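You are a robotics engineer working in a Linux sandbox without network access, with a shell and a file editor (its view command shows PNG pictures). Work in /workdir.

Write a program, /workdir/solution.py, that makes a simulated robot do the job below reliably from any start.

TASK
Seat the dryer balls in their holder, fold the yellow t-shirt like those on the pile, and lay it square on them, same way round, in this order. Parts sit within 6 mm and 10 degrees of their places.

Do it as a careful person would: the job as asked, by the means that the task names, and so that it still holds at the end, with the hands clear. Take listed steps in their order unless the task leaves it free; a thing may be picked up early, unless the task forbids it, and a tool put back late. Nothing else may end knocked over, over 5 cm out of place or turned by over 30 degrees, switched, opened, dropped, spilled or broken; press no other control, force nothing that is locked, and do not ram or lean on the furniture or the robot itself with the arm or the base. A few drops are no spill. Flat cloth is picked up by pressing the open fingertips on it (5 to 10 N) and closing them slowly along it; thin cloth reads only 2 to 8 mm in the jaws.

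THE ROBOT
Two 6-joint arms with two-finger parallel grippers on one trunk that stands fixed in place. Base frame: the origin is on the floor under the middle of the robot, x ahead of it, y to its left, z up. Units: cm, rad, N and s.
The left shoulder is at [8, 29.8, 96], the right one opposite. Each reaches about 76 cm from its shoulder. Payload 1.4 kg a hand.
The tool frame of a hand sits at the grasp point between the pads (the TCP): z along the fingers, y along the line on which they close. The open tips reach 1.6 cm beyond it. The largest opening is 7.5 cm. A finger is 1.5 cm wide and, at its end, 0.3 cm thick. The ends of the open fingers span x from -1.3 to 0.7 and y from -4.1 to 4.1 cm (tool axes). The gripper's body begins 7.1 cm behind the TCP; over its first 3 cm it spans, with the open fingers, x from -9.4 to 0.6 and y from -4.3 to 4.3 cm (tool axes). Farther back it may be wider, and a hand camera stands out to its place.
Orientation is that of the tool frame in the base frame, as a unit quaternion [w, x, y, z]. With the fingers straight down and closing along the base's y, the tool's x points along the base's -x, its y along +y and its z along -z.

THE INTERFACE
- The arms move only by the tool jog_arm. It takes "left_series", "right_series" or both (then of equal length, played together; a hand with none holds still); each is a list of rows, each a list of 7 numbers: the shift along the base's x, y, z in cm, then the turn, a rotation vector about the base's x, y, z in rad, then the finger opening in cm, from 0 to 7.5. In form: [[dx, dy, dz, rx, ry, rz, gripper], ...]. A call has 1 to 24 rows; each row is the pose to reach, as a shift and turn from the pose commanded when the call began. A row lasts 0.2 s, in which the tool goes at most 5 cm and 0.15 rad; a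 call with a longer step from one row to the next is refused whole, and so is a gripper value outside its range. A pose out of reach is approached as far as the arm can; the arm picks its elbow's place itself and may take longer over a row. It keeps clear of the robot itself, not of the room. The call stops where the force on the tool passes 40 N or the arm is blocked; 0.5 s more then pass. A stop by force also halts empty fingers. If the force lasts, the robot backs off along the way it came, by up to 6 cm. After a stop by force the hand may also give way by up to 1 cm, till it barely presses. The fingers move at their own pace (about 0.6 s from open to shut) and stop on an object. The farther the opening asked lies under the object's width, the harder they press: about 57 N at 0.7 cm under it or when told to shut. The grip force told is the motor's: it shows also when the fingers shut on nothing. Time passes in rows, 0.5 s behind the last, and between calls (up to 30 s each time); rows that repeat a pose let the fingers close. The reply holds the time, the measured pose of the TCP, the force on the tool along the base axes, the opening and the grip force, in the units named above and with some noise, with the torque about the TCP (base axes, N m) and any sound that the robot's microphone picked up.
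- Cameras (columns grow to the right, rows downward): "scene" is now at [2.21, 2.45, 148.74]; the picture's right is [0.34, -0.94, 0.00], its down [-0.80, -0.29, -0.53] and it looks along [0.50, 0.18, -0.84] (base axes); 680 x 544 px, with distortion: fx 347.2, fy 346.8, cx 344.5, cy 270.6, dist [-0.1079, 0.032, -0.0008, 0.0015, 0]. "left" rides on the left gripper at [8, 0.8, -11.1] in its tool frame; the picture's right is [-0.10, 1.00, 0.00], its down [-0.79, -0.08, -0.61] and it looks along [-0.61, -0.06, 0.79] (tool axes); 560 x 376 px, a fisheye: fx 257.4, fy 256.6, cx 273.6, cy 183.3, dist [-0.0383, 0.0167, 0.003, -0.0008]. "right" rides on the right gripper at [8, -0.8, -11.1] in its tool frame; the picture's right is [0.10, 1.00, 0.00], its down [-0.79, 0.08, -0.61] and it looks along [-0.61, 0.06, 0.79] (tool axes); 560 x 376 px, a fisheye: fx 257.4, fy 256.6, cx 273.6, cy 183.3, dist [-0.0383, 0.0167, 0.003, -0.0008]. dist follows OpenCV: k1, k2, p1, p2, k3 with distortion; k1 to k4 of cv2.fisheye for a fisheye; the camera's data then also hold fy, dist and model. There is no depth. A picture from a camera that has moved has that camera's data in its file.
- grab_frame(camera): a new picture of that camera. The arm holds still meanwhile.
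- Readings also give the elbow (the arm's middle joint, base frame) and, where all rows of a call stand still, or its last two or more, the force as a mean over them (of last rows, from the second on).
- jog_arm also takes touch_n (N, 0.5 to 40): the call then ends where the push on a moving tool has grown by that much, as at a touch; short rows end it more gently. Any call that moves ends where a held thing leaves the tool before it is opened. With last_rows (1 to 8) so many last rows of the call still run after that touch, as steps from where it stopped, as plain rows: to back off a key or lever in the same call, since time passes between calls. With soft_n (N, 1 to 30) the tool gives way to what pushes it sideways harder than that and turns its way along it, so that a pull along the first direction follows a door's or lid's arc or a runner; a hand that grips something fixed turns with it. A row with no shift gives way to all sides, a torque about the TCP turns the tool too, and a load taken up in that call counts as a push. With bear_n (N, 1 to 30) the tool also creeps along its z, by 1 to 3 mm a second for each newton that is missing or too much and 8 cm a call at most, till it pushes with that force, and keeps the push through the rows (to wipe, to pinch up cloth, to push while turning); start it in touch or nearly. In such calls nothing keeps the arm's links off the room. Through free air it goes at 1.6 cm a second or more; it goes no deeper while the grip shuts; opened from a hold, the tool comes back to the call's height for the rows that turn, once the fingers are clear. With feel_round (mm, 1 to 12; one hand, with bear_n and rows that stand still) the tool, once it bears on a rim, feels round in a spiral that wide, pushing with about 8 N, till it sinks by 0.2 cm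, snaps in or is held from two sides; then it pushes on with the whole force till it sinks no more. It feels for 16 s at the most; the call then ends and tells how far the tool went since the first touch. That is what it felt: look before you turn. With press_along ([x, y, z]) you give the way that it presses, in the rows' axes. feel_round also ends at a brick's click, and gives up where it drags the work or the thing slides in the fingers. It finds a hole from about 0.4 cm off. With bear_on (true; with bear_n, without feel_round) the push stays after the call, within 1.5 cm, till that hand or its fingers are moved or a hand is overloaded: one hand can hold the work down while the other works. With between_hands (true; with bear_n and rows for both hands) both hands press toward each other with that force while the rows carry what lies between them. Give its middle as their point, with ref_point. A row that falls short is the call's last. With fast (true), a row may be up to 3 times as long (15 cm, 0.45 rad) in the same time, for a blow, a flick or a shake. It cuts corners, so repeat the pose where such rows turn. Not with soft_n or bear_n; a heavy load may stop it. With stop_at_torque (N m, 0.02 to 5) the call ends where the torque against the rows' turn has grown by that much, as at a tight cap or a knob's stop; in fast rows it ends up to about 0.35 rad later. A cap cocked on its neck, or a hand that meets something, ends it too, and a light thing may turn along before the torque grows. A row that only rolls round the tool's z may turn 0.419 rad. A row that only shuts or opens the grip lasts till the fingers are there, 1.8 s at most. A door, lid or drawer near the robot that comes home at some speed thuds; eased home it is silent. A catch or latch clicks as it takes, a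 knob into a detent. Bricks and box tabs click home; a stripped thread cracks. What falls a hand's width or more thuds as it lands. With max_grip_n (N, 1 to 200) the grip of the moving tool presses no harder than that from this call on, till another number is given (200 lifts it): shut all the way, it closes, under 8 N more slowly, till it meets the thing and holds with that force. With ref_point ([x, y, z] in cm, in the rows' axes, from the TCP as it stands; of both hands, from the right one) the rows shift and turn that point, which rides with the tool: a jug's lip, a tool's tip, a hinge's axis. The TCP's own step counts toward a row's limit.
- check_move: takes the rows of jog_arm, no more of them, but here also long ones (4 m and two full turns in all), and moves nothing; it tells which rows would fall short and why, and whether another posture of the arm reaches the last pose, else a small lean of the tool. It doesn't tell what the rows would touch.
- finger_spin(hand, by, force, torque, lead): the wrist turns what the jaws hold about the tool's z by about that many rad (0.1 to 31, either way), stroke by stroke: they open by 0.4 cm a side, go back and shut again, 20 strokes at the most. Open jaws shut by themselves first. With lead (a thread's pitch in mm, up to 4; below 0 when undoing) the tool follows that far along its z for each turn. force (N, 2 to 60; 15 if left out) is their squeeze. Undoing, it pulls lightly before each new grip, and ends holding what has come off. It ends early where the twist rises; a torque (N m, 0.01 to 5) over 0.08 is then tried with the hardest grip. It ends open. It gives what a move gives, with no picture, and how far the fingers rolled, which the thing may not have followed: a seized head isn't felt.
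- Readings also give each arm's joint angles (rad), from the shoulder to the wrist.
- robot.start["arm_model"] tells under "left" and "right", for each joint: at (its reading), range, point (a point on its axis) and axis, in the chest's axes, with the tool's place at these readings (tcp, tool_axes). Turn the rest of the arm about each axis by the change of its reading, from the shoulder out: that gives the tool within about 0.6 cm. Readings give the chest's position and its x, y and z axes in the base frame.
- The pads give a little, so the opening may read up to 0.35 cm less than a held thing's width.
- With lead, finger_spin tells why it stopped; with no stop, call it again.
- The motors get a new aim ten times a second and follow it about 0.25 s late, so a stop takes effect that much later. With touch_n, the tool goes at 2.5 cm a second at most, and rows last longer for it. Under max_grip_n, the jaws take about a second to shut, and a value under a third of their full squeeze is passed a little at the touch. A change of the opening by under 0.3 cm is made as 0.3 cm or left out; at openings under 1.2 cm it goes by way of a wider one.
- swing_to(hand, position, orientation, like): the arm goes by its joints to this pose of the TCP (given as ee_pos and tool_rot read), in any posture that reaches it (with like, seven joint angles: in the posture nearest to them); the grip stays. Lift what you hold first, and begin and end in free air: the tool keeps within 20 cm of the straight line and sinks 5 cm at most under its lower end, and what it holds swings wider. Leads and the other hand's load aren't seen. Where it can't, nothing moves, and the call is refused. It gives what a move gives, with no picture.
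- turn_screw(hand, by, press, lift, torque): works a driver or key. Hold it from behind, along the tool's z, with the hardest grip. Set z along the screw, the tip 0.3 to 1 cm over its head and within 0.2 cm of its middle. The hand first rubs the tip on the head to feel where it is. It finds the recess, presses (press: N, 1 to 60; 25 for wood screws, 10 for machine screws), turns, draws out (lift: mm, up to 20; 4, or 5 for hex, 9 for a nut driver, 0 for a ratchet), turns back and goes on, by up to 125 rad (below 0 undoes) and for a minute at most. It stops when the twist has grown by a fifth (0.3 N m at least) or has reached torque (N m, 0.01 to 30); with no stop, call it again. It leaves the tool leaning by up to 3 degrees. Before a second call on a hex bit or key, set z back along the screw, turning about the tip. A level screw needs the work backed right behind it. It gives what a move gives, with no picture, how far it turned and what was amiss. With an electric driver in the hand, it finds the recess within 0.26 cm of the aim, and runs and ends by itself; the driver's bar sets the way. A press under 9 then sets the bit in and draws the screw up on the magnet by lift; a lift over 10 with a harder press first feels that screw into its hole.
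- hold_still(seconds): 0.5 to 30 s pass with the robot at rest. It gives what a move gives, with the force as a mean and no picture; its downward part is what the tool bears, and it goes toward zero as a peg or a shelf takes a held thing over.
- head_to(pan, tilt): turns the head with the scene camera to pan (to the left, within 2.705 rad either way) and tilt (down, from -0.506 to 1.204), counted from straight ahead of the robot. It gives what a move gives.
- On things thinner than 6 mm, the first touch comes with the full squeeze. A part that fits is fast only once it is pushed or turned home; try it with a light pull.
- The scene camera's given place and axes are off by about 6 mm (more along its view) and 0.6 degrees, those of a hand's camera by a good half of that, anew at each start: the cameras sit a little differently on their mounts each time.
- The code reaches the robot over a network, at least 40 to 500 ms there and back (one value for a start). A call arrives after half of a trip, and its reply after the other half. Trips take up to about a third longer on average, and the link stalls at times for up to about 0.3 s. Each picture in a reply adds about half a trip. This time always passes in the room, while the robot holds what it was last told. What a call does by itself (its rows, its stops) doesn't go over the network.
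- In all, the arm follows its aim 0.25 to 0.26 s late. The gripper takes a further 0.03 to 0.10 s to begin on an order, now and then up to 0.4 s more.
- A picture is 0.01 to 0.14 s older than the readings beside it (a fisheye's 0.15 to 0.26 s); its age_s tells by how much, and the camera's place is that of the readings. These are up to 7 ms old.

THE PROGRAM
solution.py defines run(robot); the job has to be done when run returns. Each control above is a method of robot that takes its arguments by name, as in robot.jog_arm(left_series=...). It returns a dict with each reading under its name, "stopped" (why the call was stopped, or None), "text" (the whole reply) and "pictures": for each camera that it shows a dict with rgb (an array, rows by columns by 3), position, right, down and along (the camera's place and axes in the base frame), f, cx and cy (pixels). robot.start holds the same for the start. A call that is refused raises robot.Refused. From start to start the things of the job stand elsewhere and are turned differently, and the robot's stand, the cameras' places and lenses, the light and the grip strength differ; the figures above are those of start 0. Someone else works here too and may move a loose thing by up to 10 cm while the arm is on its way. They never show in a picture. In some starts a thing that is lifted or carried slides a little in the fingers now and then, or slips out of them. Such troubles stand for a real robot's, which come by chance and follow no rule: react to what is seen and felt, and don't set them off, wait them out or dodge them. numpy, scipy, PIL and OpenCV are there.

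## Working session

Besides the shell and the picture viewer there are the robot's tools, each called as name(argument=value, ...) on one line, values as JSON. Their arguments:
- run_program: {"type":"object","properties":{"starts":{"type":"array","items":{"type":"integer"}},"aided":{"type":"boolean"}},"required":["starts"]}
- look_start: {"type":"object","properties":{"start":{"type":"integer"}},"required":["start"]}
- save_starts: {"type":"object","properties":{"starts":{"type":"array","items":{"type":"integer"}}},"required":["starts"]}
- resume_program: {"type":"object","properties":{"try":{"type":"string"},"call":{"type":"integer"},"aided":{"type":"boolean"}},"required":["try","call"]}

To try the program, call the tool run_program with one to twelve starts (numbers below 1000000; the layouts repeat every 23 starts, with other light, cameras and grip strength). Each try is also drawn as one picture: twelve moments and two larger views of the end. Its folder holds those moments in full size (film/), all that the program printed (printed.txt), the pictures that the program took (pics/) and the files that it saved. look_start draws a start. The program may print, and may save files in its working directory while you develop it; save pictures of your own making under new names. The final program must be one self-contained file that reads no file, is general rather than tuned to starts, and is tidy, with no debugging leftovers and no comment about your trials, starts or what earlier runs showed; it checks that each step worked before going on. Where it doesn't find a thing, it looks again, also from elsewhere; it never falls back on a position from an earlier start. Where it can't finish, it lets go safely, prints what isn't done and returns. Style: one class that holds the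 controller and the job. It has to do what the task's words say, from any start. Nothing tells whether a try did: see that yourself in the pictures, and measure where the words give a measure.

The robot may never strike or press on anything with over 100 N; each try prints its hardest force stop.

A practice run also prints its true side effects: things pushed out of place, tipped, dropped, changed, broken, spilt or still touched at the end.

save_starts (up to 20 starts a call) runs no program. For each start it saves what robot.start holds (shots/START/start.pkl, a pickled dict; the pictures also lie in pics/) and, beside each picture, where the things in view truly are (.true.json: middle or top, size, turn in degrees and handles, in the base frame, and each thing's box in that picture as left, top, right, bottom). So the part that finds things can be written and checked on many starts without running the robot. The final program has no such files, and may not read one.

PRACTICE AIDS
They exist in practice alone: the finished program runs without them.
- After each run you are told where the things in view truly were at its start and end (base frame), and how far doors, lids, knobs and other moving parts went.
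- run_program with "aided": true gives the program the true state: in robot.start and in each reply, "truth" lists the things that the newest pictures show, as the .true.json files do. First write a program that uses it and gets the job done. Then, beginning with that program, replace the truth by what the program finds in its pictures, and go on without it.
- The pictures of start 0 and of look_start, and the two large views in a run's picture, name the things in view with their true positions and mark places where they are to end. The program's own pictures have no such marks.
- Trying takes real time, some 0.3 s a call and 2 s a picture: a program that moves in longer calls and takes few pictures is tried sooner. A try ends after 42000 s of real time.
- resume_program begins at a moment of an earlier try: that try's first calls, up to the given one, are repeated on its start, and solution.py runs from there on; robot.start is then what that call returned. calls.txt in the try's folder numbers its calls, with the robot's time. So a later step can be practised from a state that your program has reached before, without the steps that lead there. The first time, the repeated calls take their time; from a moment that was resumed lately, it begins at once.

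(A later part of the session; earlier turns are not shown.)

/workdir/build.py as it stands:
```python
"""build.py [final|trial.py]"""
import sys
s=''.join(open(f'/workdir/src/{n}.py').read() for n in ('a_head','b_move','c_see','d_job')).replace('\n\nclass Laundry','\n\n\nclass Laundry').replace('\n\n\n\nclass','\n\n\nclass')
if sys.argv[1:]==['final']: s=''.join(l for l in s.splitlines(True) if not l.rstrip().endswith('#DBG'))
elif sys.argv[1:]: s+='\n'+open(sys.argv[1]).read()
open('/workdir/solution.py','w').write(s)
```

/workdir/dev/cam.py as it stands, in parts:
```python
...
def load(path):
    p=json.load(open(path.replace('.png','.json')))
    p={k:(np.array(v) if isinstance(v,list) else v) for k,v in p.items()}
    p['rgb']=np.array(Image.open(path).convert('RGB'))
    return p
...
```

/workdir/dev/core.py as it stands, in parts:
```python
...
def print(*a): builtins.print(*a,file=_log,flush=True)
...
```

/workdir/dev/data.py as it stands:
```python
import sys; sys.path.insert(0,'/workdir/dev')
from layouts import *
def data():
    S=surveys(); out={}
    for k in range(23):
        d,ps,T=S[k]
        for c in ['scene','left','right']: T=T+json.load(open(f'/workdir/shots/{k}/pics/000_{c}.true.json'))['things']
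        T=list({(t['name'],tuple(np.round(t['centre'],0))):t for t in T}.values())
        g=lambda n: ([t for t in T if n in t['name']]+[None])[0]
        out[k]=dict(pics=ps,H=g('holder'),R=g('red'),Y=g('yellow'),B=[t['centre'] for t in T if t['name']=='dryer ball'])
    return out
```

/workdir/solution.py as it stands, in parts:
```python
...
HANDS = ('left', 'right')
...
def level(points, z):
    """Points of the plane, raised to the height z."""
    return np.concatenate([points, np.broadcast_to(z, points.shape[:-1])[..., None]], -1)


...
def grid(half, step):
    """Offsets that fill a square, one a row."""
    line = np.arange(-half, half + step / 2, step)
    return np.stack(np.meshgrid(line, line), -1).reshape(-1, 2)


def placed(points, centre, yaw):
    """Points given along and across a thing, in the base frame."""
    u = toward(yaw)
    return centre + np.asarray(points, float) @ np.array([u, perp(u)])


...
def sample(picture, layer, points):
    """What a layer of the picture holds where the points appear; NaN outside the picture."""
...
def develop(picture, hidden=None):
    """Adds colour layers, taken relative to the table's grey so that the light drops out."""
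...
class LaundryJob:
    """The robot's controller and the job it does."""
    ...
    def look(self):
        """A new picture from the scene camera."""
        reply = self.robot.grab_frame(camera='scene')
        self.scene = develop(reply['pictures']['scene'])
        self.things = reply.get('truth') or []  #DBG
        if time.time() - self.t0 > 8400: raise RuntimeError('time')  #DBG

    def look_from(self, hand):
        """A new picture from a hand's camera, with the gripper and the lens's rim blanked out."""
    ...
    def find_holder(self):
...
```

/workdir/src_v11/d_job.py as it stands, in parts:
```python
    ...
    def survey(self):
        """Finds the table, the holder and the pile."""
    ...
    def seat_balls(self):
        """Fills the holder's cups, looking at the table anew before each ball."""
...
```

```bash
cd /workdir && python3 - <<'E'
import sys
sys.path.insert(0,'/workdir/dev'); from rep import rep
rep('d_job',"min(2 * lines[hand] + 7 - b, b - 6)","min(2 * lines[hand] + 7 - b, lines[hand] - 4, b - 6)")
rep('d_job',"placed((1.2, 0.75), pile.centre, pile.yaw)","placed((1.7, 0.3), pile.centre, pile.yaw)")
rep('d_job',"        for hand in HANDS: self.look_from(hand)  #DBG\n","")
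rep('d_job',"            self.look()  #DBG\n","")
E
python3 build.py; cat dev/cam.py | head -30; cat > dev/endholder.py <<'E'
import sys,glob,os,re
sys.path.insert(0,'/workdir/dev'); sys.path.insert(0,'/workdir')
from cam import load
import solution as s
s.note=lambda *a:None
for d in [d for r in sys.argv[1:] for d in sorted(glob.glob(f'/workdir/runs/{r}*'))]:
    log=open(d+'/log.txt').read()
    if 'DRAG' not in log: continue
    t,edge=map(float,re.findall(r'SURVEY (\S+) \S+ edge (\S+)',log)[-1])
    ts=[float(l.split()[1]) for l in open(d+'/calls.txt') if 'grab_frame' in l]
    ps=sorted(p for p in glob.glob(d+'/pics/*.png') if not os.path.basename(p).startswith('000')); ts=ts[len(ts)-len(ps):]
    ts,ps=zip(*[(u,p) for u,p in zip(ts,ps) if 'scene' in p])
    k=min(range(len(ts)),key=lambda k:abs(ts[k]-t-0.3)+(9 if ts[k]<t-0.06 else 0))
    j=s.LaundryJob.__new__(s.LaundryJob); j.edge=edge; j.scene=s.develop(load(ps[k]))
    h=j.find_holder()
    w=s.sample(j.scene,'wood',s.level(h.cups[:,None]+s.grid(1,0.5),s.SEATED_Z)).mean(1)
    print(os.path.basename(d),h.empty,round(h.score,2),w.round(2)*10)
E
python3 dev/endholder.py 045 046 047 048
```

```text
import numpy as np, cv2, json
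from PIL import Image
def load(path):
    p=json.load(open(path.replace('.png','.json')))
    p={k:(np.array(v) if isinstance(v,list) else v) for k,v in p.items()}
    p['rgb']=np.array(Image.open(path).convert('RGB'))
    return p
def project(p,P):
    P=np.asarray(P,float); d=P-p['position']
    x=d@p['right']; y=d@p['down']; z=d@p['along']
    k=p['dist']
    if p['model']=='fisheye':
        r=np.hypot(x,y); th=np.arctan2(r,z); t2=th*th
        s=th*(1+t2*(k[0]+t2*(k[1]+t2*(k[2]+t2*k[3]))))/np.maximum(r,1e-9)
        u,v=x*s,y*s
    else:
        z=np.maximum(z,1e-3);x=x/z;y=y/z;r2=x*x+y*y
        s=1+r2*(k[0]+r2*(k[1]+r2*k[4]))
        u=x*s+2*k[2]*x*y+k[3]*(r2+2*x*x); v=y*s+k[2]*(r2+2*y*y)+2*k[3]*x*y
    return np.stack([u*p['f']+p['cx'],v*p['fy']+p['cy']],-1)
def top(p,x0=10,x1=90,y0=-80,y1=80,z=74.,res=0.15):
    xs=np.arange(x1,x0,-res); ys=np.arange(y1,y0,-res)
    X,Y=np.meshgrid(xs,ys,indexing='ij')
    uv=project(p,np.stack([X,Y,np.full_like(X,z)],-1)).astype(np.float32)
    return cv2.remap(p['rgb'],uv[...,0],uv[...,1],cv2.INTER_CUBIC)
045_start416 [] 0.56 [0. 0. 0.]
045_start417 [] 0.57 [0. 0. 0.]
045_start421 [] 0.74 [0. 0. 0.]
045_start424 [] 0.68 [0. 0. 0.]
045_start425 [] 0.68 [0. 0. 0.]
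045_start427 [] 0.7 [0. 0. 0.]
045_start428 [] 0.9 [0. 0. 0.]
045_start431 [] 0.68 [0. 0. 0.]
045_start432 [] 0.71 [0. 0. 0.]
045_start435 [] 0.51 [0. 0. 0.]
046_start437 [] 0.66 [0. 0. 0.]
046_start438 [] 0.71 [0. 0. 0.]
046_start439 [] 0.49 [0. 0. 0.]
046_start441 [] 0.85 [0. 0. 0.]
046_start442 [] 0.76 [0. 0. 0.]
046_start445 [] 0.85 [0. 0. 0.]
046_start446 [] 0.61 [0. 0. 0.]
046_start449 [] 0.82 [0. 0. 0.]
046_start452 [] 0.66 [0. 0. 0.]
046_start453 [] 0.79 [0. 0. 0.]
046_start456 [] 0.78 [0. 0. 0.]
046_start459 [] 0.78 [0. 0. 0.]
047_start460 [] 0.62 [0. 0. 0.]
047_start462 [] 0.68 [0. 0. 0.]
047_start463 [] 0.58 [0. 0. 0.]
047_start464 [] 0.92 [0. 0. 0.]
047_start466 [] 0.73 [0. 0. 0.]
047_start467 [] 0.66 [0. 0. 0.]
047_start468 [] 0.54 [0. 0. 0.]
047_start469 [] 0.69 [0. 0. 0.]
047_start470 [] 0.64 [0. 0. 0.]
047_start474 [] 0.75 [0. 0. 0.]
047_start477 [] 0.71 [0. 0. 0.]
047_start481 [] 0.57 [0. 0. 0.]
048_start484 [] 0.66 [0. 0. 0.]
048_start488 [] 0.67 [0. 0. 0.]
048_start491 [] 0.61 [0. 0. 0.]
048_start495 [] 0.77 [0. 0. 0.]
048_start496 [] 0.67 [0. 0. 0.]
048_start498 [] 0.66 [0. 0. 0.]
048_start499 [] 0.75 [0. 0. 0.]
048_start501 [] 0.57 [0. 0. 0.]
048_start502 [] 0.6 [0. 0. 0.]
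048_start503 [] 0.58 [0. 0. 0.]
048_start505 [] 0.66 [0. 0. 0.]
```

```bash
cd /workdir && python3 - <<'E'
import sys
sys.path.insert(0,'/workdir/dev'); from rep import rep
rep('d_job','''till it lies square."""
        self.survey()
        for yaw in''','''till it lies square."""
        self.seat_balls()  # finds the pile anew, and makes sure that the balls are still in place
        for yaw in''')
rep('d_job',"except (RuntimeError, self.robot.Refused) as trouble:","except (RuntimeError, ValueError, IndexError, self.robot.Refused) as trouble:")
E
python3 build.py; cat dev/mockall.sh; time bash dev/mockall.sh
```

```text
cd /workdir; python3 build.py; (python3 dev/mock2.py 0 1 2 3 4 5 6 7 8 9 10 11 > /tmp/m1 2>&1 &  python3 dev/mock2.py 12 13 14 15 16 17 18 19 20 21 22 > /tmp/m2 2>&1; wait); cat /tmp/m1 /tmp/m2 | sed 's/np.float64//g; s/array//g; s/  */ /g' | cut -c1-150 | grep -v -E '^Done|cpu' | tr '\n' ';' | sed 's/==/\n/g'

 0;
 1;
 2;
 3;
 4;
 5;
 6;
 7;
 8;
 9;
 10;
 11;
 12; fold_sideleft stance [(-2, 43, 53), (45, 36, 36)] gap 5.7 cost 116.9;
 13;
 14; drag_onto_pile stance [(-1, 20, 20)] gap 99 cost 16.0;
 15;
 16;
 17;
 18;
 19;
 20;
 21;
 22;real	1m23.531s
user	2m36.342s
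sys	0m2.875s
```

```bash
cd /workdir && grep -n "stance" dev/mock2.py | cut -c1-260
```

```text
50:    if not os.environ.get('V'): g['note']=lambda *a: print(' ',m.tag,*[round(float(x),1) if isinstance(x,float) else x for x in a]) if a[0] in('FAILED','  NOT THERE','  NO STANCE') or a[0]=='  stance' and (a[-1]>95 or a[-3]<2.5 or 'drag' in m.tag and a[-1]>
```

run_program(starts=[506,508,509,510,512,513,515,516,517,520,523,527], aided=false)

```text
start 506: the program ran to its end; ended at 410 s after 172 calls; force stops 0; side effects: none; picture: runs/049_start506/film.png
truly, at the start (base frame, cm): ball holder middle [43.7, 38.6, 75.0], turned -175.0 degrees; dryer ball middle [56.1, 23.4, 76.3], turned 77.0 degrees; dryer ball middle [56.7, 31.7, 76.3], turned 122.0 degrees; dryer ball middle [39.9, -7.6, 76.3], turned 85.0 degrees; yellow t-shirt middle [54.4, -0.3, 76.4], its own corners (two of the hem, then the upper outer ends) [[53.0, 2.1, 74.2], [49.4, 7.1, 74.3], [51.6, 7.7, 74.4], [59.3, -5.5, 74.1]], the middle of its top edge [56.6, 11.5, 74.2], 26% lying open; folded red t-shirt middle [59.0, -22.0, 77.0], turned -113.0 degrees; folded teal t-shirt middle [58.9, -22.9, 75.0], turned -116.0 degrees
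truly, at the end (base frame, cm): ball holder middle [43.7, 38.6, 75.0], turned -175.0 degrees; dryer ball middle [42.9, 45.0, 76.9], turned 161.0 degrees; dryer ball middle [43.3, 38.5, 76.9], turned -179.0 degrees; dryer ball middle [44.5, 32.6, 77.1], turned 83.0 degrees; yellow t-shirt middle [57.5, -23.5, 79.3], its own corners (two of the hem, then the upper outer ends) [[64.9, -22.4, 79.3], [62.2, -25.1, 78.9], [62.1, -25.5, 79.2], [60.7, -18.6, 79.0]], the middle of its top edge [67.5, -25.2, 78.2], 31% lying open
Done.

start 508: the program ran to its end; ended at 390 s after 191 calls; force stops 0; side effects: none; picture: runs/049_start508/film.png
truly, at the start (base frame, cm): ball holder middle [49.6, 23.3, 75.0], turned -36.0 degrees; dryer ball middle [50.0, -5.3, 76.3], turned 62.0 degrees; dryer ball middle [37.8, 4.1, 76.3], turned 170.0 degrees; dryer ball middle [41.6, -15.1, 76.3], turned 166.0 degrees; yellow t-shirt middle [57.6, -24.0, 76.4], its own corners (two of the hem, then the upper outer ends) [[56.2, -21.6, 74.2], [52.6, -16.6, 74.3], [54.8, -16.0, 74.4], [62.5, -29.3, 74.1]], the middle of its top edge [60.0, -12.3, 74.2], 26% lying open
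truly, at the end (base frame, cm): ball holder middle [49.6, 23.3, 75.0], turned -36.0 degrees; dryer ball middle [49.9, 23.0, 77.0], turned 137.0 degrees; dryer ball middle [52.9, 28.6, 77.0], turned -132.0 degrees; dryer ball middle [46.3, 17.9, 77.0], turned -115.0 degrees; yellow t-shirt middle [62.0, -56.4, 79.6], its own corners (two of the hem, then the upper outer ends) [[71.2, -53.4, 79.2], [67.6, -61.8, 79.4], [60.4, -61.4, 78.9], [62.2, -53.4, 78.8]], the middle of its top edge [71.1, -57.7, 78.3], 28% lying open
Done.

start 509: the program ran to its end; ended at 348 s after 170 calls; force stops 0; side effects: none; picture: runs/049_start509/film.png
truly, at the start (base frame, cm): ball holder middle [53.6, 25.4, 75.0], turned -124.0 degrees; dryer ball middle [59.9, 0.9, 76.3], turned -140.0 degrees; dryer ball middle [50.2, 3.8, 76.3], turned 8.0 degrees; dryer ball middle [45.0, -27.5, 76.3], turned 131.0 degrees; yellow t-shirt middle [52.9, -17.7, 76.4], its own corners (two of the hem, then the upper outer ends) [[51.9, -15.1, 74.2], [49.2, -9.5, 74.3], [51.4, -9.3, 74.4], [56.9, -23.6, 74.1]], the middle of its top edge [57.1, -6.4, 74.2], 26% lying open
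truly, at the end (base frame, cm): ball holder middle [53.6, 25.4, 75.0], turned -124.0 degrees; dryer ball middle [53.4, 25.2, 77.0], turned -104.0 degrees; dryer ball middle [59.4, 21.8, 77.0], turned 30.0 degrees; dryer ball middle [48.6, 28.7, 76.9], turned -157.0 degrees; yellow t-shirt middle [49.6, -54.1, 79.6], its own corners (two of the hem, then the upper outer ends) [[56.4, -52.5, 79.2], [56.3, -56.2, 78.9], [53.1, -60.0, 79.2], [50.8, -56.3, 79.1]], the middle of its top edge [58.7, -54.3, 78.2], 25% lying open
Done.

start 510: the program ran to its end; ended at 326 s after 168 calls; force stops 0; side effects: none; picture: runs/049_start510/film.png
truly, at the start (base frame, cm): ball holder middle [47.6, 15.2, 75.0], turned 102.0 degrees; dryer ball middle [42.4, 30.0, 76.3], turned -83.0 degrees; dryer ball middle [28.1, -3.8, 76.3], turned 72.0 degrees; dryer ball middle [45.6, -28.6, 76.3], turned 142.0 degrees; yellow t-shirt middle [42.8, -9.7, 76.4], its own corners (two of the hem, then the upper outer ends) [[41.2, -7.5, 74.2], [37.0, -2.9, 74.3], [39.2, -2.0, 74.4], [48.3, -14.3, 74.1]], the middle of its top edge [43.8, 2.3, 74.2], 26% lying open
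truly, at the end (base frame, cm): ball holder middle [47.6, 15.2, 75.0], turned 102.0 degrees; dryer ball middle [54.2, 16.4, 77.1], turned -99.0 degrees; dryer ball middle [47.7, 14.8, 77.0], turned 107.0 degrees; dryer ball middle [41.6, 13.5, 77.0], turned -135.0 degrees; yellow t-shirt middle [48.5, -56.5, 79.3], its own corners (two of the hem, then the upper outer ends) [[52.5, -48.4, 78.9], [56.3, -54.4, 79.2], [51.4, -59.4, 79.0], [51.3, -54.8, 80.3]], the middle of its top edge [55.0, -50.7, 78.8], 28% lying open
Done.

start 512: the program ran to its end; ended at 348 s after 165 calls; force stops 0; side effects: none; picture: runs/049_start512/film.png
truly, at the start (base frame, cm): ball holder middle [43.5, 30.4, 75.0], turned -22.0 degrees; dryer ball middle [53.6, 14.6, 76.3], turned -42.0 degrees; dryer ball middle [37.3, 13.4, 76.3], turned -91.0 degrees; dryer ball middle [43.4, -32.1, 76.3], turned -60.0 degrees; yellow t-shirt middle [49.7, -7.2, 76.4], its own corners (two of the hem, then the upper outer ends) [[47.6, -5.4, 74.2], [42.7, -1.7, 74.3], [44.6, -0.4, 74.4], [56.0, -10.8, 74.1]], the middle of its top edge [48.4, 4.7, 74.2], 26% lying open
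truly, at the end (base frame, cm): ball holder middle [43.5, 30.4, 75.0], turned -22.0 degrees; dryer ball middle [43.7, 30.2, 76.9], turned 9.0 degrees; dryer ball middle [46.3, 36.2, 77.0], turned -28.0 degrees; dryer ball middle [41.5, 24.4, 77.0], turned 73.0 degrees; yellow t-shirt middle [54.0, -50.1, 79.4], its own corners (two of the hem, then the upper outer ends) [[60.0, -43.8, 79.2], [62.3, -52.3, 79.4], [58.5, -48.4, 78.9], [52.0, -42.9, 79.6]], the middle of its top edge [62.8, -47.0, 78.5], 28% lying open
Done.

start 513: the program ran to its end; ended at 507 s after 240 calls; force stops 0; side effects: none; picture: runs/049_start513/film.png
truly, at the start (base frame, cm): ball holder middle [38.6, 32.9, 75.0], turned -94.0 degrees; dryer ball middle [36.4, 8.0, 76.3], turned 66.0 degrees; dryer ball middle [26.4, -9.2, 76.3], turned 34.0 degrees; dryer ball middle [39.4, -36.5, 76.3], turned 66.0 degrees; yellow t-shirt middle [44.9, -20.0, 76.4], its own corners (two of the hem, then the upper outer ends) [[43.3, -17.8, 74.2], [39.2, -13.1, 74.3], [41.4, -12.4, 74.4], [50.3, -24.8, 74.1]], the middle of its top edge [46.1, -8.1, 74.2], 27% lying open
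truly, at the end (base frame, cm): ball holder middle [38.6, 32.9, 75.0], turned -94.0 degrees; dryer ball middle [45.4, 32.2, 76.9], turned 105.0 degrees; dryer ball middle [39.0, 33.0, 77.0], turned 101.0 degrees; dryer ball middle [32.6, 33.3, 77.0], turned -176.0 degrees; yellow t-shirt middle [44.1, -52.5, 79.4], its own corners (two of the hem, then the upper outer ends) [[51.9, -48.8, 79.2], [50.2, -53.1, 79.4], [49.3, -57.5, 79.9], [48.1, -49.2, 78.8]], the middle of its top edge [53.5, -52.9, 78.6], 27% lying open; folded red t-shirt middle [44.1, -52.0, 77.0], turned -86.0 degrees; folded teal t-shirt middle [44.8, -52.6, 75.0], turned -89.0 degrees
Done.

start 515: the program ran to its end; ended at 363 s after 181 calls; force stops 0; side effects: none; picture: runs/049_start515/film.png
truly, at the start (base frame, cm): ball holder middle [58.5, 21.0, 75.0], turned 5.0 degrees; dryer ball middle [47.0, 15.9, 76.3], turned 118.0 degrees; dryer ball middle [48.9, 35.6, 76.3], turned 88.0 degrees; dryer ball middle [45.0, 1.5, 76.3], turned 32.0 degrees; yellow t-shirt middle [60.2, -11.7, 76.4], its own corners (two of the hem, then the upper outer ends) [[59.0, -9.2, 74.2], [55.9, -3.9, 74.3], [58.1, -3.5, 74.4], [64.6, -17.4, 74.1]], the middle of its top edge [63.5, -0.2, 74.2], 26% lying open
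truly, at the end (base frame, cm): ball holder middle [58.5, 21.0, 75.0], turned 5.0 degrees; dryer ball middle [59.1, 14.9, 77.0], turned 75.0 degrees; dryer ball middle [58.6, 21.3, 77.0], turned 44.0 degrees; dryer ball middle [57.7, 27.7, 77.0], turned 23.0 degrees; yellow t-shirt middle [55.6, -41.1, 79.6], its own corners (two of the hem, then the upper outer ends) [[59.4, -33.1, 79.8], [63.5, -39.0, 79.0], [57.4, -46.6, 79.0], [54.3, -33.7, 78.7]], the middle of its top edge [64.0, -37.6, 79.0], 27% lying open
Done.

start 516: the program ran to its end; ended at 307 s after 156 calls; force stops 0; side effects: none; picture: runs/049_start516/film.png
truly, at the start (base frame, cm): ball holder middle [34.2, 61.7, 75.0], turned 10.0 degrees; dryer ball middle [46.9, 40.7, 76.3], turned 149.0 degrees; dryer ball middle [35.7, 27.8, 76.3], turned 156.0 degrees; dryer ball middle [33.1, 0.3, 76.3], turned 122.0 degrees; yellow t-shirt middle [44.5, 13.8, 76.4], its own corners (two of the hem, then the upper outer ends) [[42.3, 15.5, 74.2], [37.3, 19.1, 74.3], [39.2, 20.4, 74.4], [50.8, 10.4, 74.1]], the middle of its top edge [42.8, 25.6, 74.2], 26% lying open; folded red t-shirt middle [41.8, -24.9, 77.0], turned -106.0 degrees; folded teal t-shirt middle [41.9, -25.7, 75.0], turned -109.0 degrees
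truly, at the end (base frame, cm): ball holder middle [34.2, 61.7, 75.0], turned 10.0 degrees; dryer ball middle [35.2, 55.7, 76.9], turned -161.0 degrees; dryer ball middle [33.2, 68.4, 76.9], turned -136.0 degrees; dryer ball middle [34.4, 62.0, 76.9], turned -126.0 degrees; yellow t-shirt middle [40.7, -25.9, 79.3], its own corners (two of the hem, then the upper outer ends) [[49.8, -23.2, 79.0], [45.1, -29.9, 79.4], [45.2, -26.6, 79.2], [41.4, -22.0, 78.9]], the middle of its top edge [50.4, -26.6, 78.2], 30% lying open; folded red t-shirt middle [41.8, -24.9, 77.0], turned -106.0 degrees; folded teal t-shirt middle [41.9, -25.7, 75.0], turned -109.0 degrees
Done.

start 517: the program ran to its end; ended at 331 s after 163 calls; force stops 0; side effects: none; picture: runs/049_start517/film.png
truly, at the start (base frame, cm): ball holder middle [46.2, 25.7, 75.0], turned 48.0 degrees; dryer ball middle [30.3, 7.5, 76.3], turned 116.0 degrees; dryer ball middle [29.5, -3.2, 76.3], turned -178.0 degrees; dryer ball middle [25.2, -26.8, 76.3], turned 162.0 degrees; yellow t-shirt middle [41.0, -22.5, 76.4], its own corners (two of the hem, then the upper outer ends) [[39.3, -20.3, 74.2], [35.1, -15.7, 74.3], [37.2, -14.9, 74.4], [46.5, -27.1, 74.1]], the middle of its top edge [41.8, -10.5, 74.2], 26% lying open; folded red t-shirt middle [38.0, -48.9, 77.0], turned -97.0 degrees; folded teal t-shirt middle [38.4, -49.6, 75.0], turned -100.0 degrees
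truly, at the end (base frame, cm): ball holder middle [46.2, 25.7, 75.0], turned 48.0 degrees; dryer ball middle [51.2, 21.2, 76.9], turned 148.0 degrees; dryer ball middle [46.5, 25.7, 76.9], turned -130.0 degrees; dryer ball middle [41.8, 30.0, 76.9], turned -107.0 degrees; yellow t-shirt middle [36.4, -47.6, 79.6], its own corners (two of the hem, then the upper outer ends) [[43.9, -43.8, 79.2], [42.4, -50.8, 78.8], [36.8, -50.4, 78.9], [40.9, -47.5, 78.6]], the middle of its top edge [45.2, -46.3, 79.4], 27% lying open; folded red t-shirt middle [38.0, -48.9, 77.0], turned -97.0 degrees; folded teal t-shirt middle [38.4, -49.6, 75.0], turned -100.0 degrees
Done.

start 520: the program ran to its end; ended at 313 s after 150 calls; force stops 0; side effects: none; picture: runs/049_start520/film.png
truly, at the start (base frame, cm): ball holder middle [55.8, 51.6, 75.0], turned -50.0 degrees; dryer ball middle [46.0, 35.5, 76.3], turned -163.0 degrees; dryer ball middle [54.8, 30.3, 76.3], turned 37.0 degrees; dryer ball middle [38.5, -1.4, 76.3], turned 133.0 degrees; yellow t-shirt middle [54.0, 3.4, 76.4], its own corners (two of the hem, then the upper outer ends) [[51.8, 5.2, 74.2], [46.7, 8.6, 74.3], [48.5, 9.9, 74.4], [60.5, 0.3, 74.1]], the middle of its top edge [51.9, 15.2, 74.2], 26% lying open; folded red t-shirt middle [47.1, -32.6, 77.0], turned -74.0 degrees
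truly, at the end (base frame, cm): ball holder middle [55.8, 51.6, 75.0], turned -50.0 degrees; dryer ball middle [60.5, 55.9, 77.0], turned -106.0 degrees; dryer ball middle [50.6, 47.1, 77.1], turned 58.0 degrees; dryer ball middle [55.6, 51.7, 77.0], turned -160.0 degrees; yellow t-shirt middle [46.1, -31.7, 79.2], its own corners (two of the hem, then the upper outer ends) [[54.2, -28.3, 79.3], [48.3, -38.4, 78.2], [50.3, -42.3, 77.5], [51.5, -30.4, 78.8]], the middle of its top edge [49.6, -24.5, 81.7], 33% lying open; folded red t-shirt middle [47.0, -32.6, 77.0], turned -74.0 degrees; folded teal t-shirt middle [47.8, -32.7, 75.0], turned -77.0 degrees
Not done: lay it on the pile; the t-shirt does not lie square on the pile.

start 523: the program ran to its end; ended at 354 s after 173 calls; force stops 0; side effects: none; picture: runs/049_start523/film.png
truly, at the start (base frame, cm): ball holder middle [57.8, 27.0, 75.0], turned 88.0 degrees; dryer ball middle [38.3, -1.8, 76.3], turned -165.0 degrees; dryer ball middle [33.6, -12.8, 76.3], turned 135.0 degrees; dryer ball middle [35.8, -39.4, 76.3], turned -76.0 degrees; yellow t-shirt middle [51.7, -12.7, 76.4], its own corners (two of the hem, then the upper outer ends) [[50.1, -10.4, 74.2], [46.3, -5.5, 74.3], [48.5, -4.8, 74.4], [56.8, -17.7, 74.1]], the middle of its top edge [53.4, -0.8, 74.2], 26% lying open
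truly, at the end (base frame, cm): ball holder middle [57.8, 27.1, 75.0], turned 88.0 degrees; dryer ball middle [64.0, 26.4, 77.0], turned -115.0 degrees; dryer ball middle [57.4, 27.3, 77.0], turned -170.0 degrees; dryer ball middle [51.5, 27.7, 77.0], turned -23.0 degrees; yellow t-shirt middle [38.7, -58.9, 79.4], its own corners (two of the hem, then the upper outer ends) [[44.6, -54.7, 78.8], [45.6, -62.2, 78.9], [39.6, -61.4, 78.8], [41.1, -56.9, 78.5]], the middle of its top edge [48.7, -58.9, 78.2], 29% lying open; folded red t-shirt middle [40.1, -59.0, 77.0], turned -88.0 degrees; folded teal t-shirt middle [40.8, -59.6, 75.0], turned -91.0 degrees
Done.

start 527: the program ran to its end; ended at 396 s after 197 calls; force stops 0; side effects: none; picture: runs/049_start527/film.png
truly, at the start (base frame, cm): ball holder middle [56.8, 26.1, 75.0], turned 6.0 degrees; dryer ball middle [47.6, 3.5, 76.3], turned 20.0 degrees; dryer ball middle [53.1, -6.4, 76.3], turned 97.0 degrees; dryer ball middle [41.2, -32.4, 76.3], turned -66.0 degrees; yellow t-shirt middle [57.5, -27.0, 76.4], its own corners (two of the hem, then the upper outer ends) [[56.7, -24.4, 74.2], [54.5, -18.6, 74.3], [56.8, -18.6, 74.4], [61.0, -33.3, 74.1]], the middle of its top edge [62.7, -16.2, 74.2], 26% lying open
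truly, at the end (base frame, cm): ball holder middle [56.9, 26.0, 75.0], turned 6.0 degrees; dryer ball middle [57.1, 19.9, 77.0], turned 7.0 degrees; dryer ball middle [56.7, 26.2, 77.0], turned 98.0 degrees; dryer ball middle [56.5, 32.1, 77.0], turned -24.0 degrees; yellow t-shirt middle [52.8, -55.1, 79.4], its own corners (two of the hem, then the upper outer ends) [[61.1, -51.2, 79.0], [60.8, -57.6, 80.0], [54.5, -57.6, 79.1], [52.9, -52.9, 78.5]], the middle of its top edge [61.9, -55.3, 79.1], 27% lying open
Done.
```

```bash
cd /workdir && S=320 C=6 D=32 P='[-1]' Z=79.5 python3 dev/ends.py 049; cp /tmp/a.png /tmp/b.png; S=300 C=4 python3 dev/packs.py 049; python3 dev/land.py 049; python3 dev/slv.py 049
```

```text
506 L0 ('57.9', '-21.6', '-23.25') turn -41.16 bend 4 0.4 True 56
    est   1.6,0.4 x-0.8 -27d 18.6x18.2 | 1.4,-1.4 x-2.0 -12d 19.0x17.2 | 1.8,-2.7 x-3.2 -3d 18.9x17.1 | 1.7,-3.9 x-4.0 0d 19.5x18.7 | -0.5,-2.1 x-1.1 5d 20.5x18.1 | -0.5,-2.1 x-1.1 5d 20.5x18.1
508 L2 ('62.5', '-55.7', '-8.25') turn 0.31 bend 22 0.4 True 63
    est   1.4,-1. x-1.7 9d 21.2x20.1 | 0.4,-0.9 x-0.9 3d 22.6x19.5 | 0.3,-0.9 x-0.8 3d 22.9x19.7 | 0.3,-0.9 x-0.8 3d 22.9x19.7
509 L3 ('50.5', '-54.8', '-6.0') turn -3.63 bend 4 0.4 True 63
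    est   1.8,2.3 x0.4 1d 20.3x17.0 | -0.7,0.7 x1.0 2d 20.3x17.1 | -0.8,0.7 x1.1 2d 20.7x17.1 | -0.8,0.7 x1.1 2d 20.7x17.1
510 L4 ('49.5', '-56.6', '36.75') turn 34.12 bend 4 0.4 True 50
    est   0.8,1.6 x0.6 1d 19.3x20.6 | -0.4,0.4 x0.6 -0d 19.1x20.5 | -0.5,0.4 x0.6 -0d 19.3x20.6 | -0.5,0.4 x0.6 -0d 19.3x20.6
512 L6 ('52.4', '-49.6', '10.5') turn 18.51 bend 4 0.4 True 51
    est   2.7,-0.2 x-2.1 5d 20.1x19.7 | 1.2,-1.1 x-1.6 1d 20.2x19.2 | 1.,-1.1 x-1.5 1d 20.3x19.3 | -0.3,-0.8 x-0.4 1d 20.2x19.6 | -0.3,-0.8 x-0.4 1d 20.2x19.6
513 L7 ('44.', '-52.', '3.75') turn -3.92 bend 4 0.4 True 55
    est   1.2,-0.4 x-1.1 5d 20.6x18.3 | 0.3,-0.4 x-0.5 0d 20.6x18.3 | 0.3,-0.3 x-0.4 -0d 20.7x18.8 | 0.3,-0.3 x-0.4 -0d 20.7x18.8
515 L9 ('56.6', '-40.', '30.75') turn 20.47 bend 4 0.4 True 40
    est   0.4,0.5 x0.1 -0d 19.9x19.6 | 0.3,0.5 x0.1 -0d 20.0x19.7 | 0.3,0.5 x0.1 -0d 20.0x19.7
516 L10 ('41.1', '-24.7', '-16.5') turn -19.72 bend 4 0.4 True 38
    est   0.9,0.2 x-0.5 -4d 20.8x18.6 | 0.4,-0.6 x-0.7 -1d 20.7x18.9 | 0.1,-1.2 x-0.9 1d 21.1x19.3 | 0.1,-1.2 x-0.9 1d 21.1x19.3
517 L11 ('37.1', '-49.5', '-7.5') turn -4.62 bend 4 0.4 True 54
    est   -0.2,1.4 x1.1 5d 19.8x19.1 | -1.1,1.2 x1.6 1d 19.9x18.8 | -1.2,1.1 x1.6 1d 19.9x18.8 | -1.2,1.1 x1.6 1d 19.9x18.8
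520 L14 ('47.', '-32.4', '16.5') turn 27.25 bend 4 0.4 True 34
    est   2.1,2. x-0.1 14d 20.2x24.8 | -0.3,0.4 x0.5 0d 20.2x24.1 | -0.7,0.6 x0.9 -2d 20.5x23.4 | -0.7,0.6 x0.9 -2d 20.5x23.4
523 L17 ('39.5', '-57.2', '1.5') turn -8.6 bend 4 0.4 True 61
    est   -0.4,0.6 x0.7 -0d 19.6x18.0 | -0.6,0.3 x0.6 -0d 19.7x18.6 | -0.6,0.3 x0.6 -0d 19.7x18.6
527 L21 ('54.4', '-54.9', '-4.5') turn -0.69 bend 4 0.4 True 66
    est   2.4,-2.1 x-3.2 -15d 20.3x18.1 | 2.7,-3.5 x-4.4 -4d 19.7x19.4 | 3.,-3.9 x-4.9 -1d 19.2x19.7 | 2.6,-3.4 x-4.2 -2d 20.3x17.8 | -0.6,-2. x-1.0 8d 20.2x19.4 | -0.6,-2. x-1.0 8d 20.2x19.4
049 506 r b20.6 ln8.7 end3.8>3.8 K4.0 seen[5] e10.2 | l b20.8 ln8.4 end3.0>3.0 K5.3 seen[5, 5] e9.3 || (7.9, 6.8) (7.2, 9.0) (7.4, 9.4)
049 508 l b20.8 ln8.7 end3.6>3.6 K5.4 seen[5] e9.5 | r b20.3 ln8.3 end3.4>3.3 K4.6 seen[5, 5] e9.5 || (8.4, 8.0) (8.6, 7.8) (9.0, 7.8)
049 509 l b21.6 ln8.7 end2.8>2.8 K3.8 seen[5] e10.3 | r b17.9 ln9.2 end5.2>5.2 K7.3 seen[4] e7.9 || (7.3, 7.0) (7.5, 6.7) (7.8, 6.8)
049 510 l b17.7 ln8.7 end4.7>3.9 K1.3 seen[5, 5] e10.2 | r b21.5 ln8.4 end2.4>-0.1 K8.1 seen[5, 5] e6.6 || (8.6, 8.1) (8.8, 7.4) (9.1, 7.4)
049 512 l b20.1 ln8.7 end4.3>4.3 K5.8 seen[5] e9.3 | r b18.9 ln9.4 end5.4>5.4 K2.6 seen[4, 4] e10.9 || (8.1, 8.2) (7.2, 9.2) (7.5, 9.6)
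049 513 r b16.2 ln8.7 end4.7>4.7 K5.5 seen[3] e7.7 | l b20.8 ln9.9 end5.9>5.9 K4.1 seen[4] e11.3 || (7.4, 7.1) (9.7, 6.3) (10.3, 7.1)
049 515 l b17.9 ln8.7 end4.7>4.7 K0.0 seen[5] e11.3 | r b20.5 ln7.5 end1.5>1.5 K7.8 seen[5, 5] e7.1 || (8.1, 8.4) (9.7, 6.5) (10.8, 6.2)
049 516 r b20.2 ln8.7 end4.2>2.8 K1.8 seen[5, 5] e10.6 | l b21.1 ln7.6 end1.1>1.1 K6.5 seen[5, 5] e7.9 || (8.2, 8.4) (6.3, 9.9) (6.0, 10.4)
049 517 l b21.6 ln8.7 end2.8>2.8 K4.6 seen[5] e9.9 | r b17.4 ln8.8 end4.8>4.8 K3.4 seen[3] e9.4 || (7.6, 7.8) (7.9, 8.8) (8.0, 9.2)
049 520 r b17.9 ln0.0 end4.7>4.7 K9.2 seen[1] e6.7 | l b17.3 ln9.9 end5.9>3.5 K-0.8 seen[4, 5] e10.8 || (6.8, 7.6) (9.5, 8.7) (10.3, 9.7)
049 523 r b21.4 ln8.7 end3.0>3.0 K5.2 seen[5] e9.6 | l b21.1 ln9.2 end4.3>3.1 K3.0 seen[5, 5] e10.6 || (8.4, 8.3) (8.7, 8.0) (9.1, 7.8)
049 527 l b21.7 ln8.7 end2.7>2.2 K4.5 seen[5, 5] e9.7 | r b21.6 ln9.7 end4.9>4.9 K3.7 seen[5] e11.4 || (8.0, 8.3) (7.4, 8.9) (7.9, 9.1)
```

View /tmp/b.png

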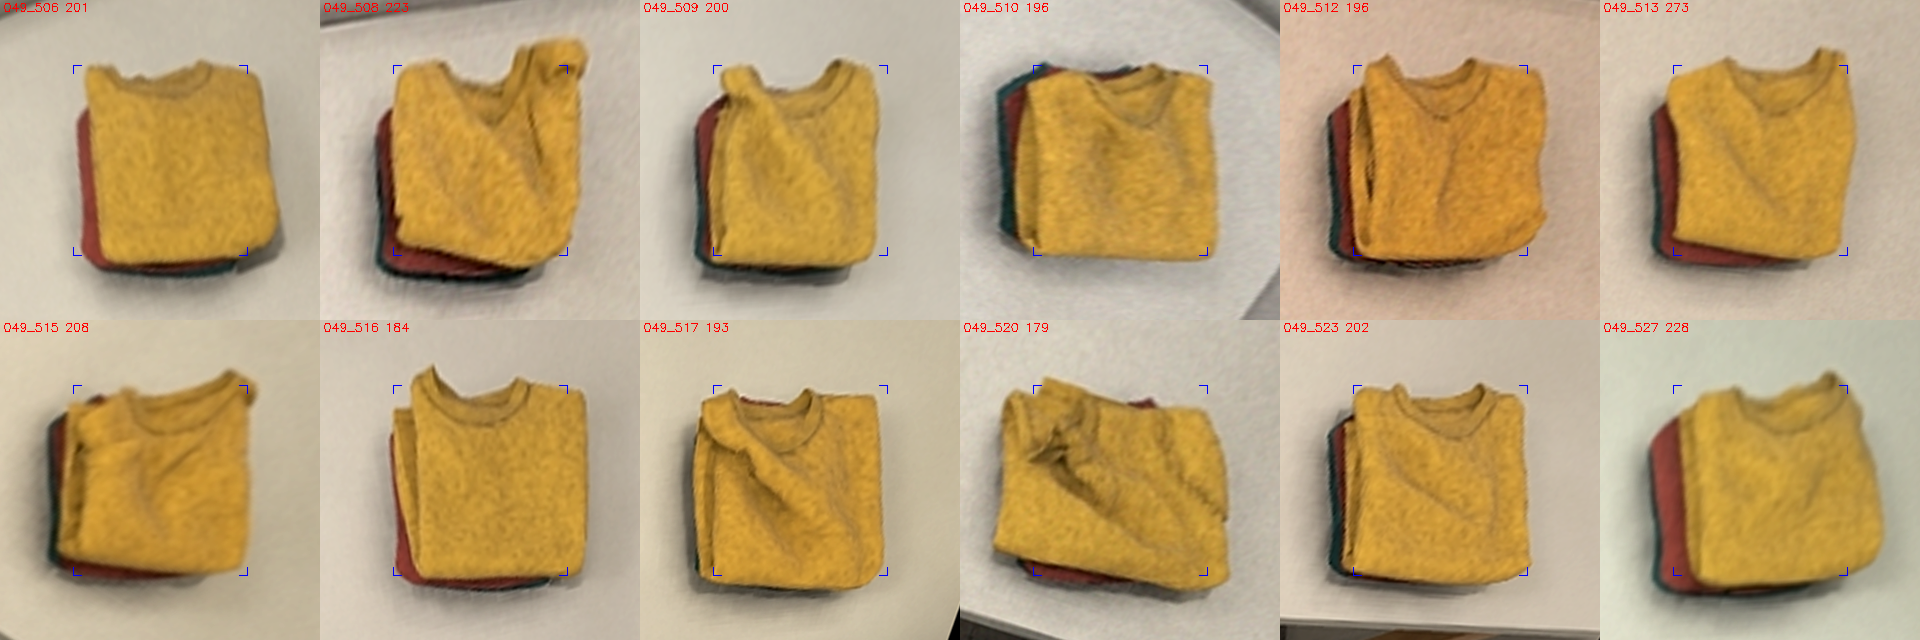

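View /tmp/a.png

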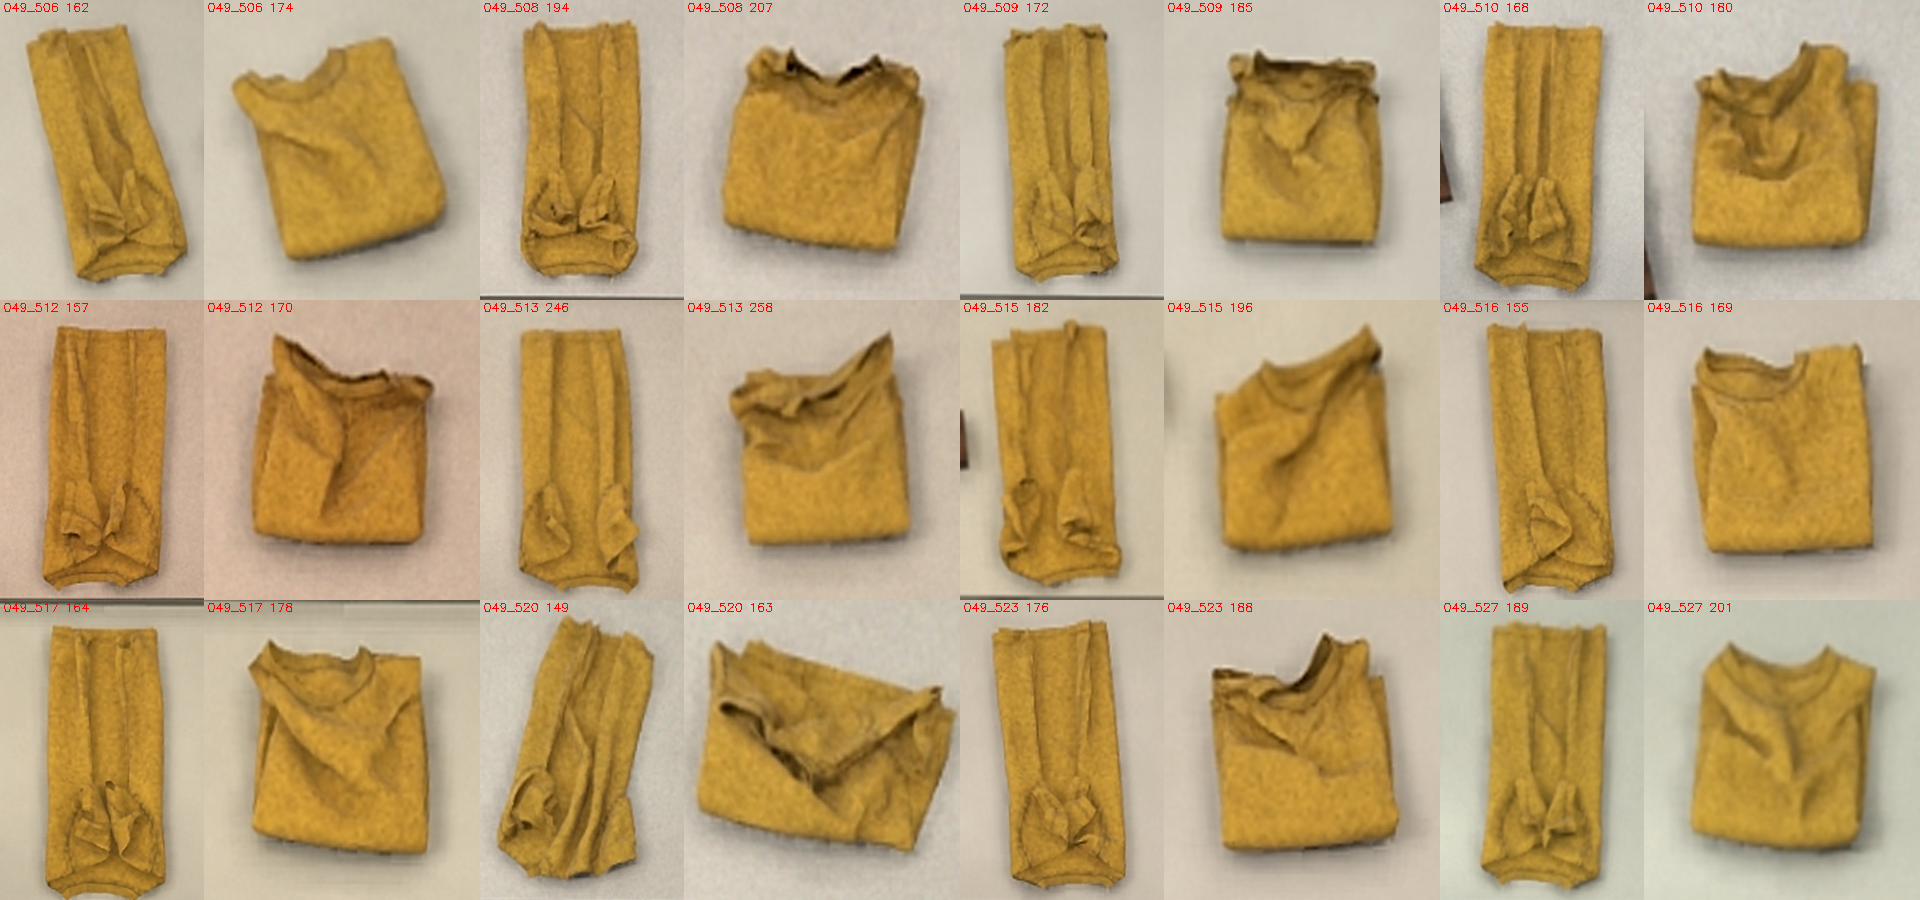

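```bash
cd /workdir && python3 dev/sides.py 049_start520 049_start513 049_start515; grep -vE 'stance|touch |drawn|shift|closed' runs/049_start520/log.txt | sed -n '/LANE/,/HALF/p' | cut -c1-200 | head -80
```

```text
LANE 2.0 gap 2.96 hem 66.0 edge 31.8 reach 61.82
LOOK 63.5 193 area 299 []
LOOK 63.5 195 area 293 []
HEAP [54.7  4.1] turn 126.0 goal [47.3  2. ]
LOOK 81.2 464 area 334 []
HEAP [51.3  3.5] turn 32.0 goal [47.3  2. ]
LOOK 93.5 615 area 345 []
HEAP [49.   2.8] turn 11.0 goal [47.3  2. ]
LAY [array([46.4, 15. ]), array([41.4, -4.6])] (np.float64(11.56757525877284), np.float64(-7.432424741227161))
LOOK 119.3 1065 area 847 []
LAY [array([34.8, 14.6]), array([ 52.8, -13.6])] [ 19.5 -19.5]
LOOK 142.3 1414 area 818 []
  frame [61.2  6.1] 187.0 W 28.43 L 28.61 fill 0.99
LAY [array([58.8, 17.6]), array([61.4, -6.4])] (np.float64(12.27021126575687), np.float64(-12.27021126575687))
LOOK 169.1 1732 area 1117 []
  axis [67.4  2.3] 179.1 L 38.29 [(2, 13.8, 13.8), (8, 13.5, 14.3), (14, 13.8, 14.4), (20, 14.3, 14.5), (26, 18.6, 18.0), (31, 19.2, 19.8)]
  body [67.5  2.4] 180.1 misfit 0.25 38.81
  axis [67.4  2.3] 179.1 L 38.29 [(2, 13.8, 13.8), (8, 13.5, 14.3), (14, 13.8, 14.4), (20, 14.3, 14.5), (26, 18.6, 18.0), (31, 19.2, 19.8)]
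  body [67.5  2.4] 180.1 misfit 0.25 38.81
  axis [67.4  2.3] 179.1 L 38.29 [(2, 13.8, 13.8), (8, 13.5, 14.3), (14, 13.8, 14.4), (20, 14.3, 14.5), (26, 18.6, 18.0), (31, 19.2, 19.8)]
  body [67.5  2.4] 180.1 misfit 0.25 38.81
SIDE right right 1.91 11.96 5.96 r 62.99
SIDE right left 30.12 17.91 4.7 r 55.37
  fold edge [ 8.8  8.6  8.6  8.1  7.7 -1.  -1.  -1.  -1.  -1.  -1.  -1.   0.9  4.7] dragged 1.03 [array([37.8, -6.2, 77.2]), array([65.5, -4.3, 76.9])]
LOOK 202.5 2249 area 802 []
  edges [10.  10.2 10.   9.9  9.5  8.9  8.3  7.9  7.5  7.1  6.7  6.7  6.7  6.7  6.3  6.3] [12.4 12.9 13.7 18.7]
  excess {'right': np.float64(0.8624964265554542), 'left': np.float64(-3.1736087732345464)}
  axis [68.4  4.2] 178.72 L 38.59 [(2, 10.6, 11.8), (8, 10.7, 11.9), (14, 11.1, 10.7), (20, 11.6, 9.4), (26, 15.6, 9.2), (31, 16.2, 8.9)]
  body [68.2  0.8] 177.22 misfit 0.24 38.25
  axis [68.4  4.2] 178.72 L 38.59 [(2, 10.6, 11.8), (8, 10.7, 11.9), (14, 11.1, 10.7), (20, 11.6, 9.4), (26, 15.6, 9.2), (31, 16.2, 8.9)]
  body [68.2  0.8] 177.22 misfit 0.24 38.25
SIDE left left 2.01 12.75 5.66 r 62.97
SIDE left right 28.46 17.27 5.9 r 60.31
  fold edge [10.2 10.4 10.6 10.9 11.1 10.8 10.7 10.8 10.7 -0.1 11.3 11.4 11.1 10.8] dragged 0.06 [array([38.8,  8.8, 77.2]), array([67.1,  5.8, 77. ])]
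  more {'left': np.float64(4.0), 'right': np.float64(2.396430522784396)} {'left': np.float64(7.601329296029673), 'right': np.float64(9.899999999999999)}
  fold edge [ 6.9  7.   6.9  6.6  8.7  8.8  9.1  9.4  9.4  9.4  9.7 10.  10.3 10.5] dragged 0.02 [array([38.6,  6.2, 77.1]), array([66.8,  1.7, 77.2])]
  more {'left': np.float64(0.17260647972958765), 'right': np.float64(0.23509528313901384)} {'left': np.float64(7.601329296029673), 'right': np.float64(9.899999999999999)}
LOOK 238.1 2822 area 583 []
  edges [ 6.1  6.8  7.3  7.6  7.9  8.4  8.7  9.   9.2  9.4  9.6  9.6 10.1 10.5 10.8 10.7] [9.1 9.  7.4 6.8]
  excess {'left': np.float64(0.23460152360570152), 'right': np.float64(1.3684439736858245)}
  axis [69.2 -1. ] 172.4 L 37.87 [(2, 6.9, 7.6), (8, 8.4, 8.3), (14, 9.0, 7.7), (20, 9.2, 7.0), (26, 9.1, 7.4), (31, 9.7, 7.5)]
SLIDE {'left': array([56.1,  6.6]), 'right': array([54.6, -4.9])} [ 2.7 -0.4]
  touched [(array([56.3,  5.8, 75.2]), [-5.0, 1.5, 4.1]), (array([54.6, -5.1, 75. ]), [-1.5, -0.6, 3.8])]
  slid {'left': array([-0.7,  0.3,  0. ]), 'right': array([-0.2, -0.7,  0. ])} [([-2.9, 1.8, 4.7], np.float64(75.4)), ([-6.7, -3.4, 6.3], np.float64(74.9))]
  slid {'left': array([-0.7,  0.3,  0. ]), 'right': array([-0.4, -0.5,  0. ])} [([2.2, 0.1, 5.7], np.float64(75.5)), ([1.0, -0.1, 5.4], np.float64(75.0))]
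  slid {'left': array([-0.7,  0.3,  0. ]), 'right': array([-0.3, -0.4,  0. ])} [([3.9, -1.1, 4.2], np.float64(75.6)), ([-0.8, 1.9, 4.9], np.float64(75.0))]
LOOK 255.8 3032 area 600 []
  packet [53.4  2.1] 33.05 L 35.02 W 33.77 fill 0.51
  axis [71.8 -1.3] 171.07 L 37.03 [(2, 6.8, 7.6), (8, 8.3, 8.3), (14, 8.4, 7.8), (20, 8.9, 7.3), (26, 9.5, 8.7), (31, 10.3, 9.7)]
HALF left 37.03 pull 13.13 32.83 -7.25
```

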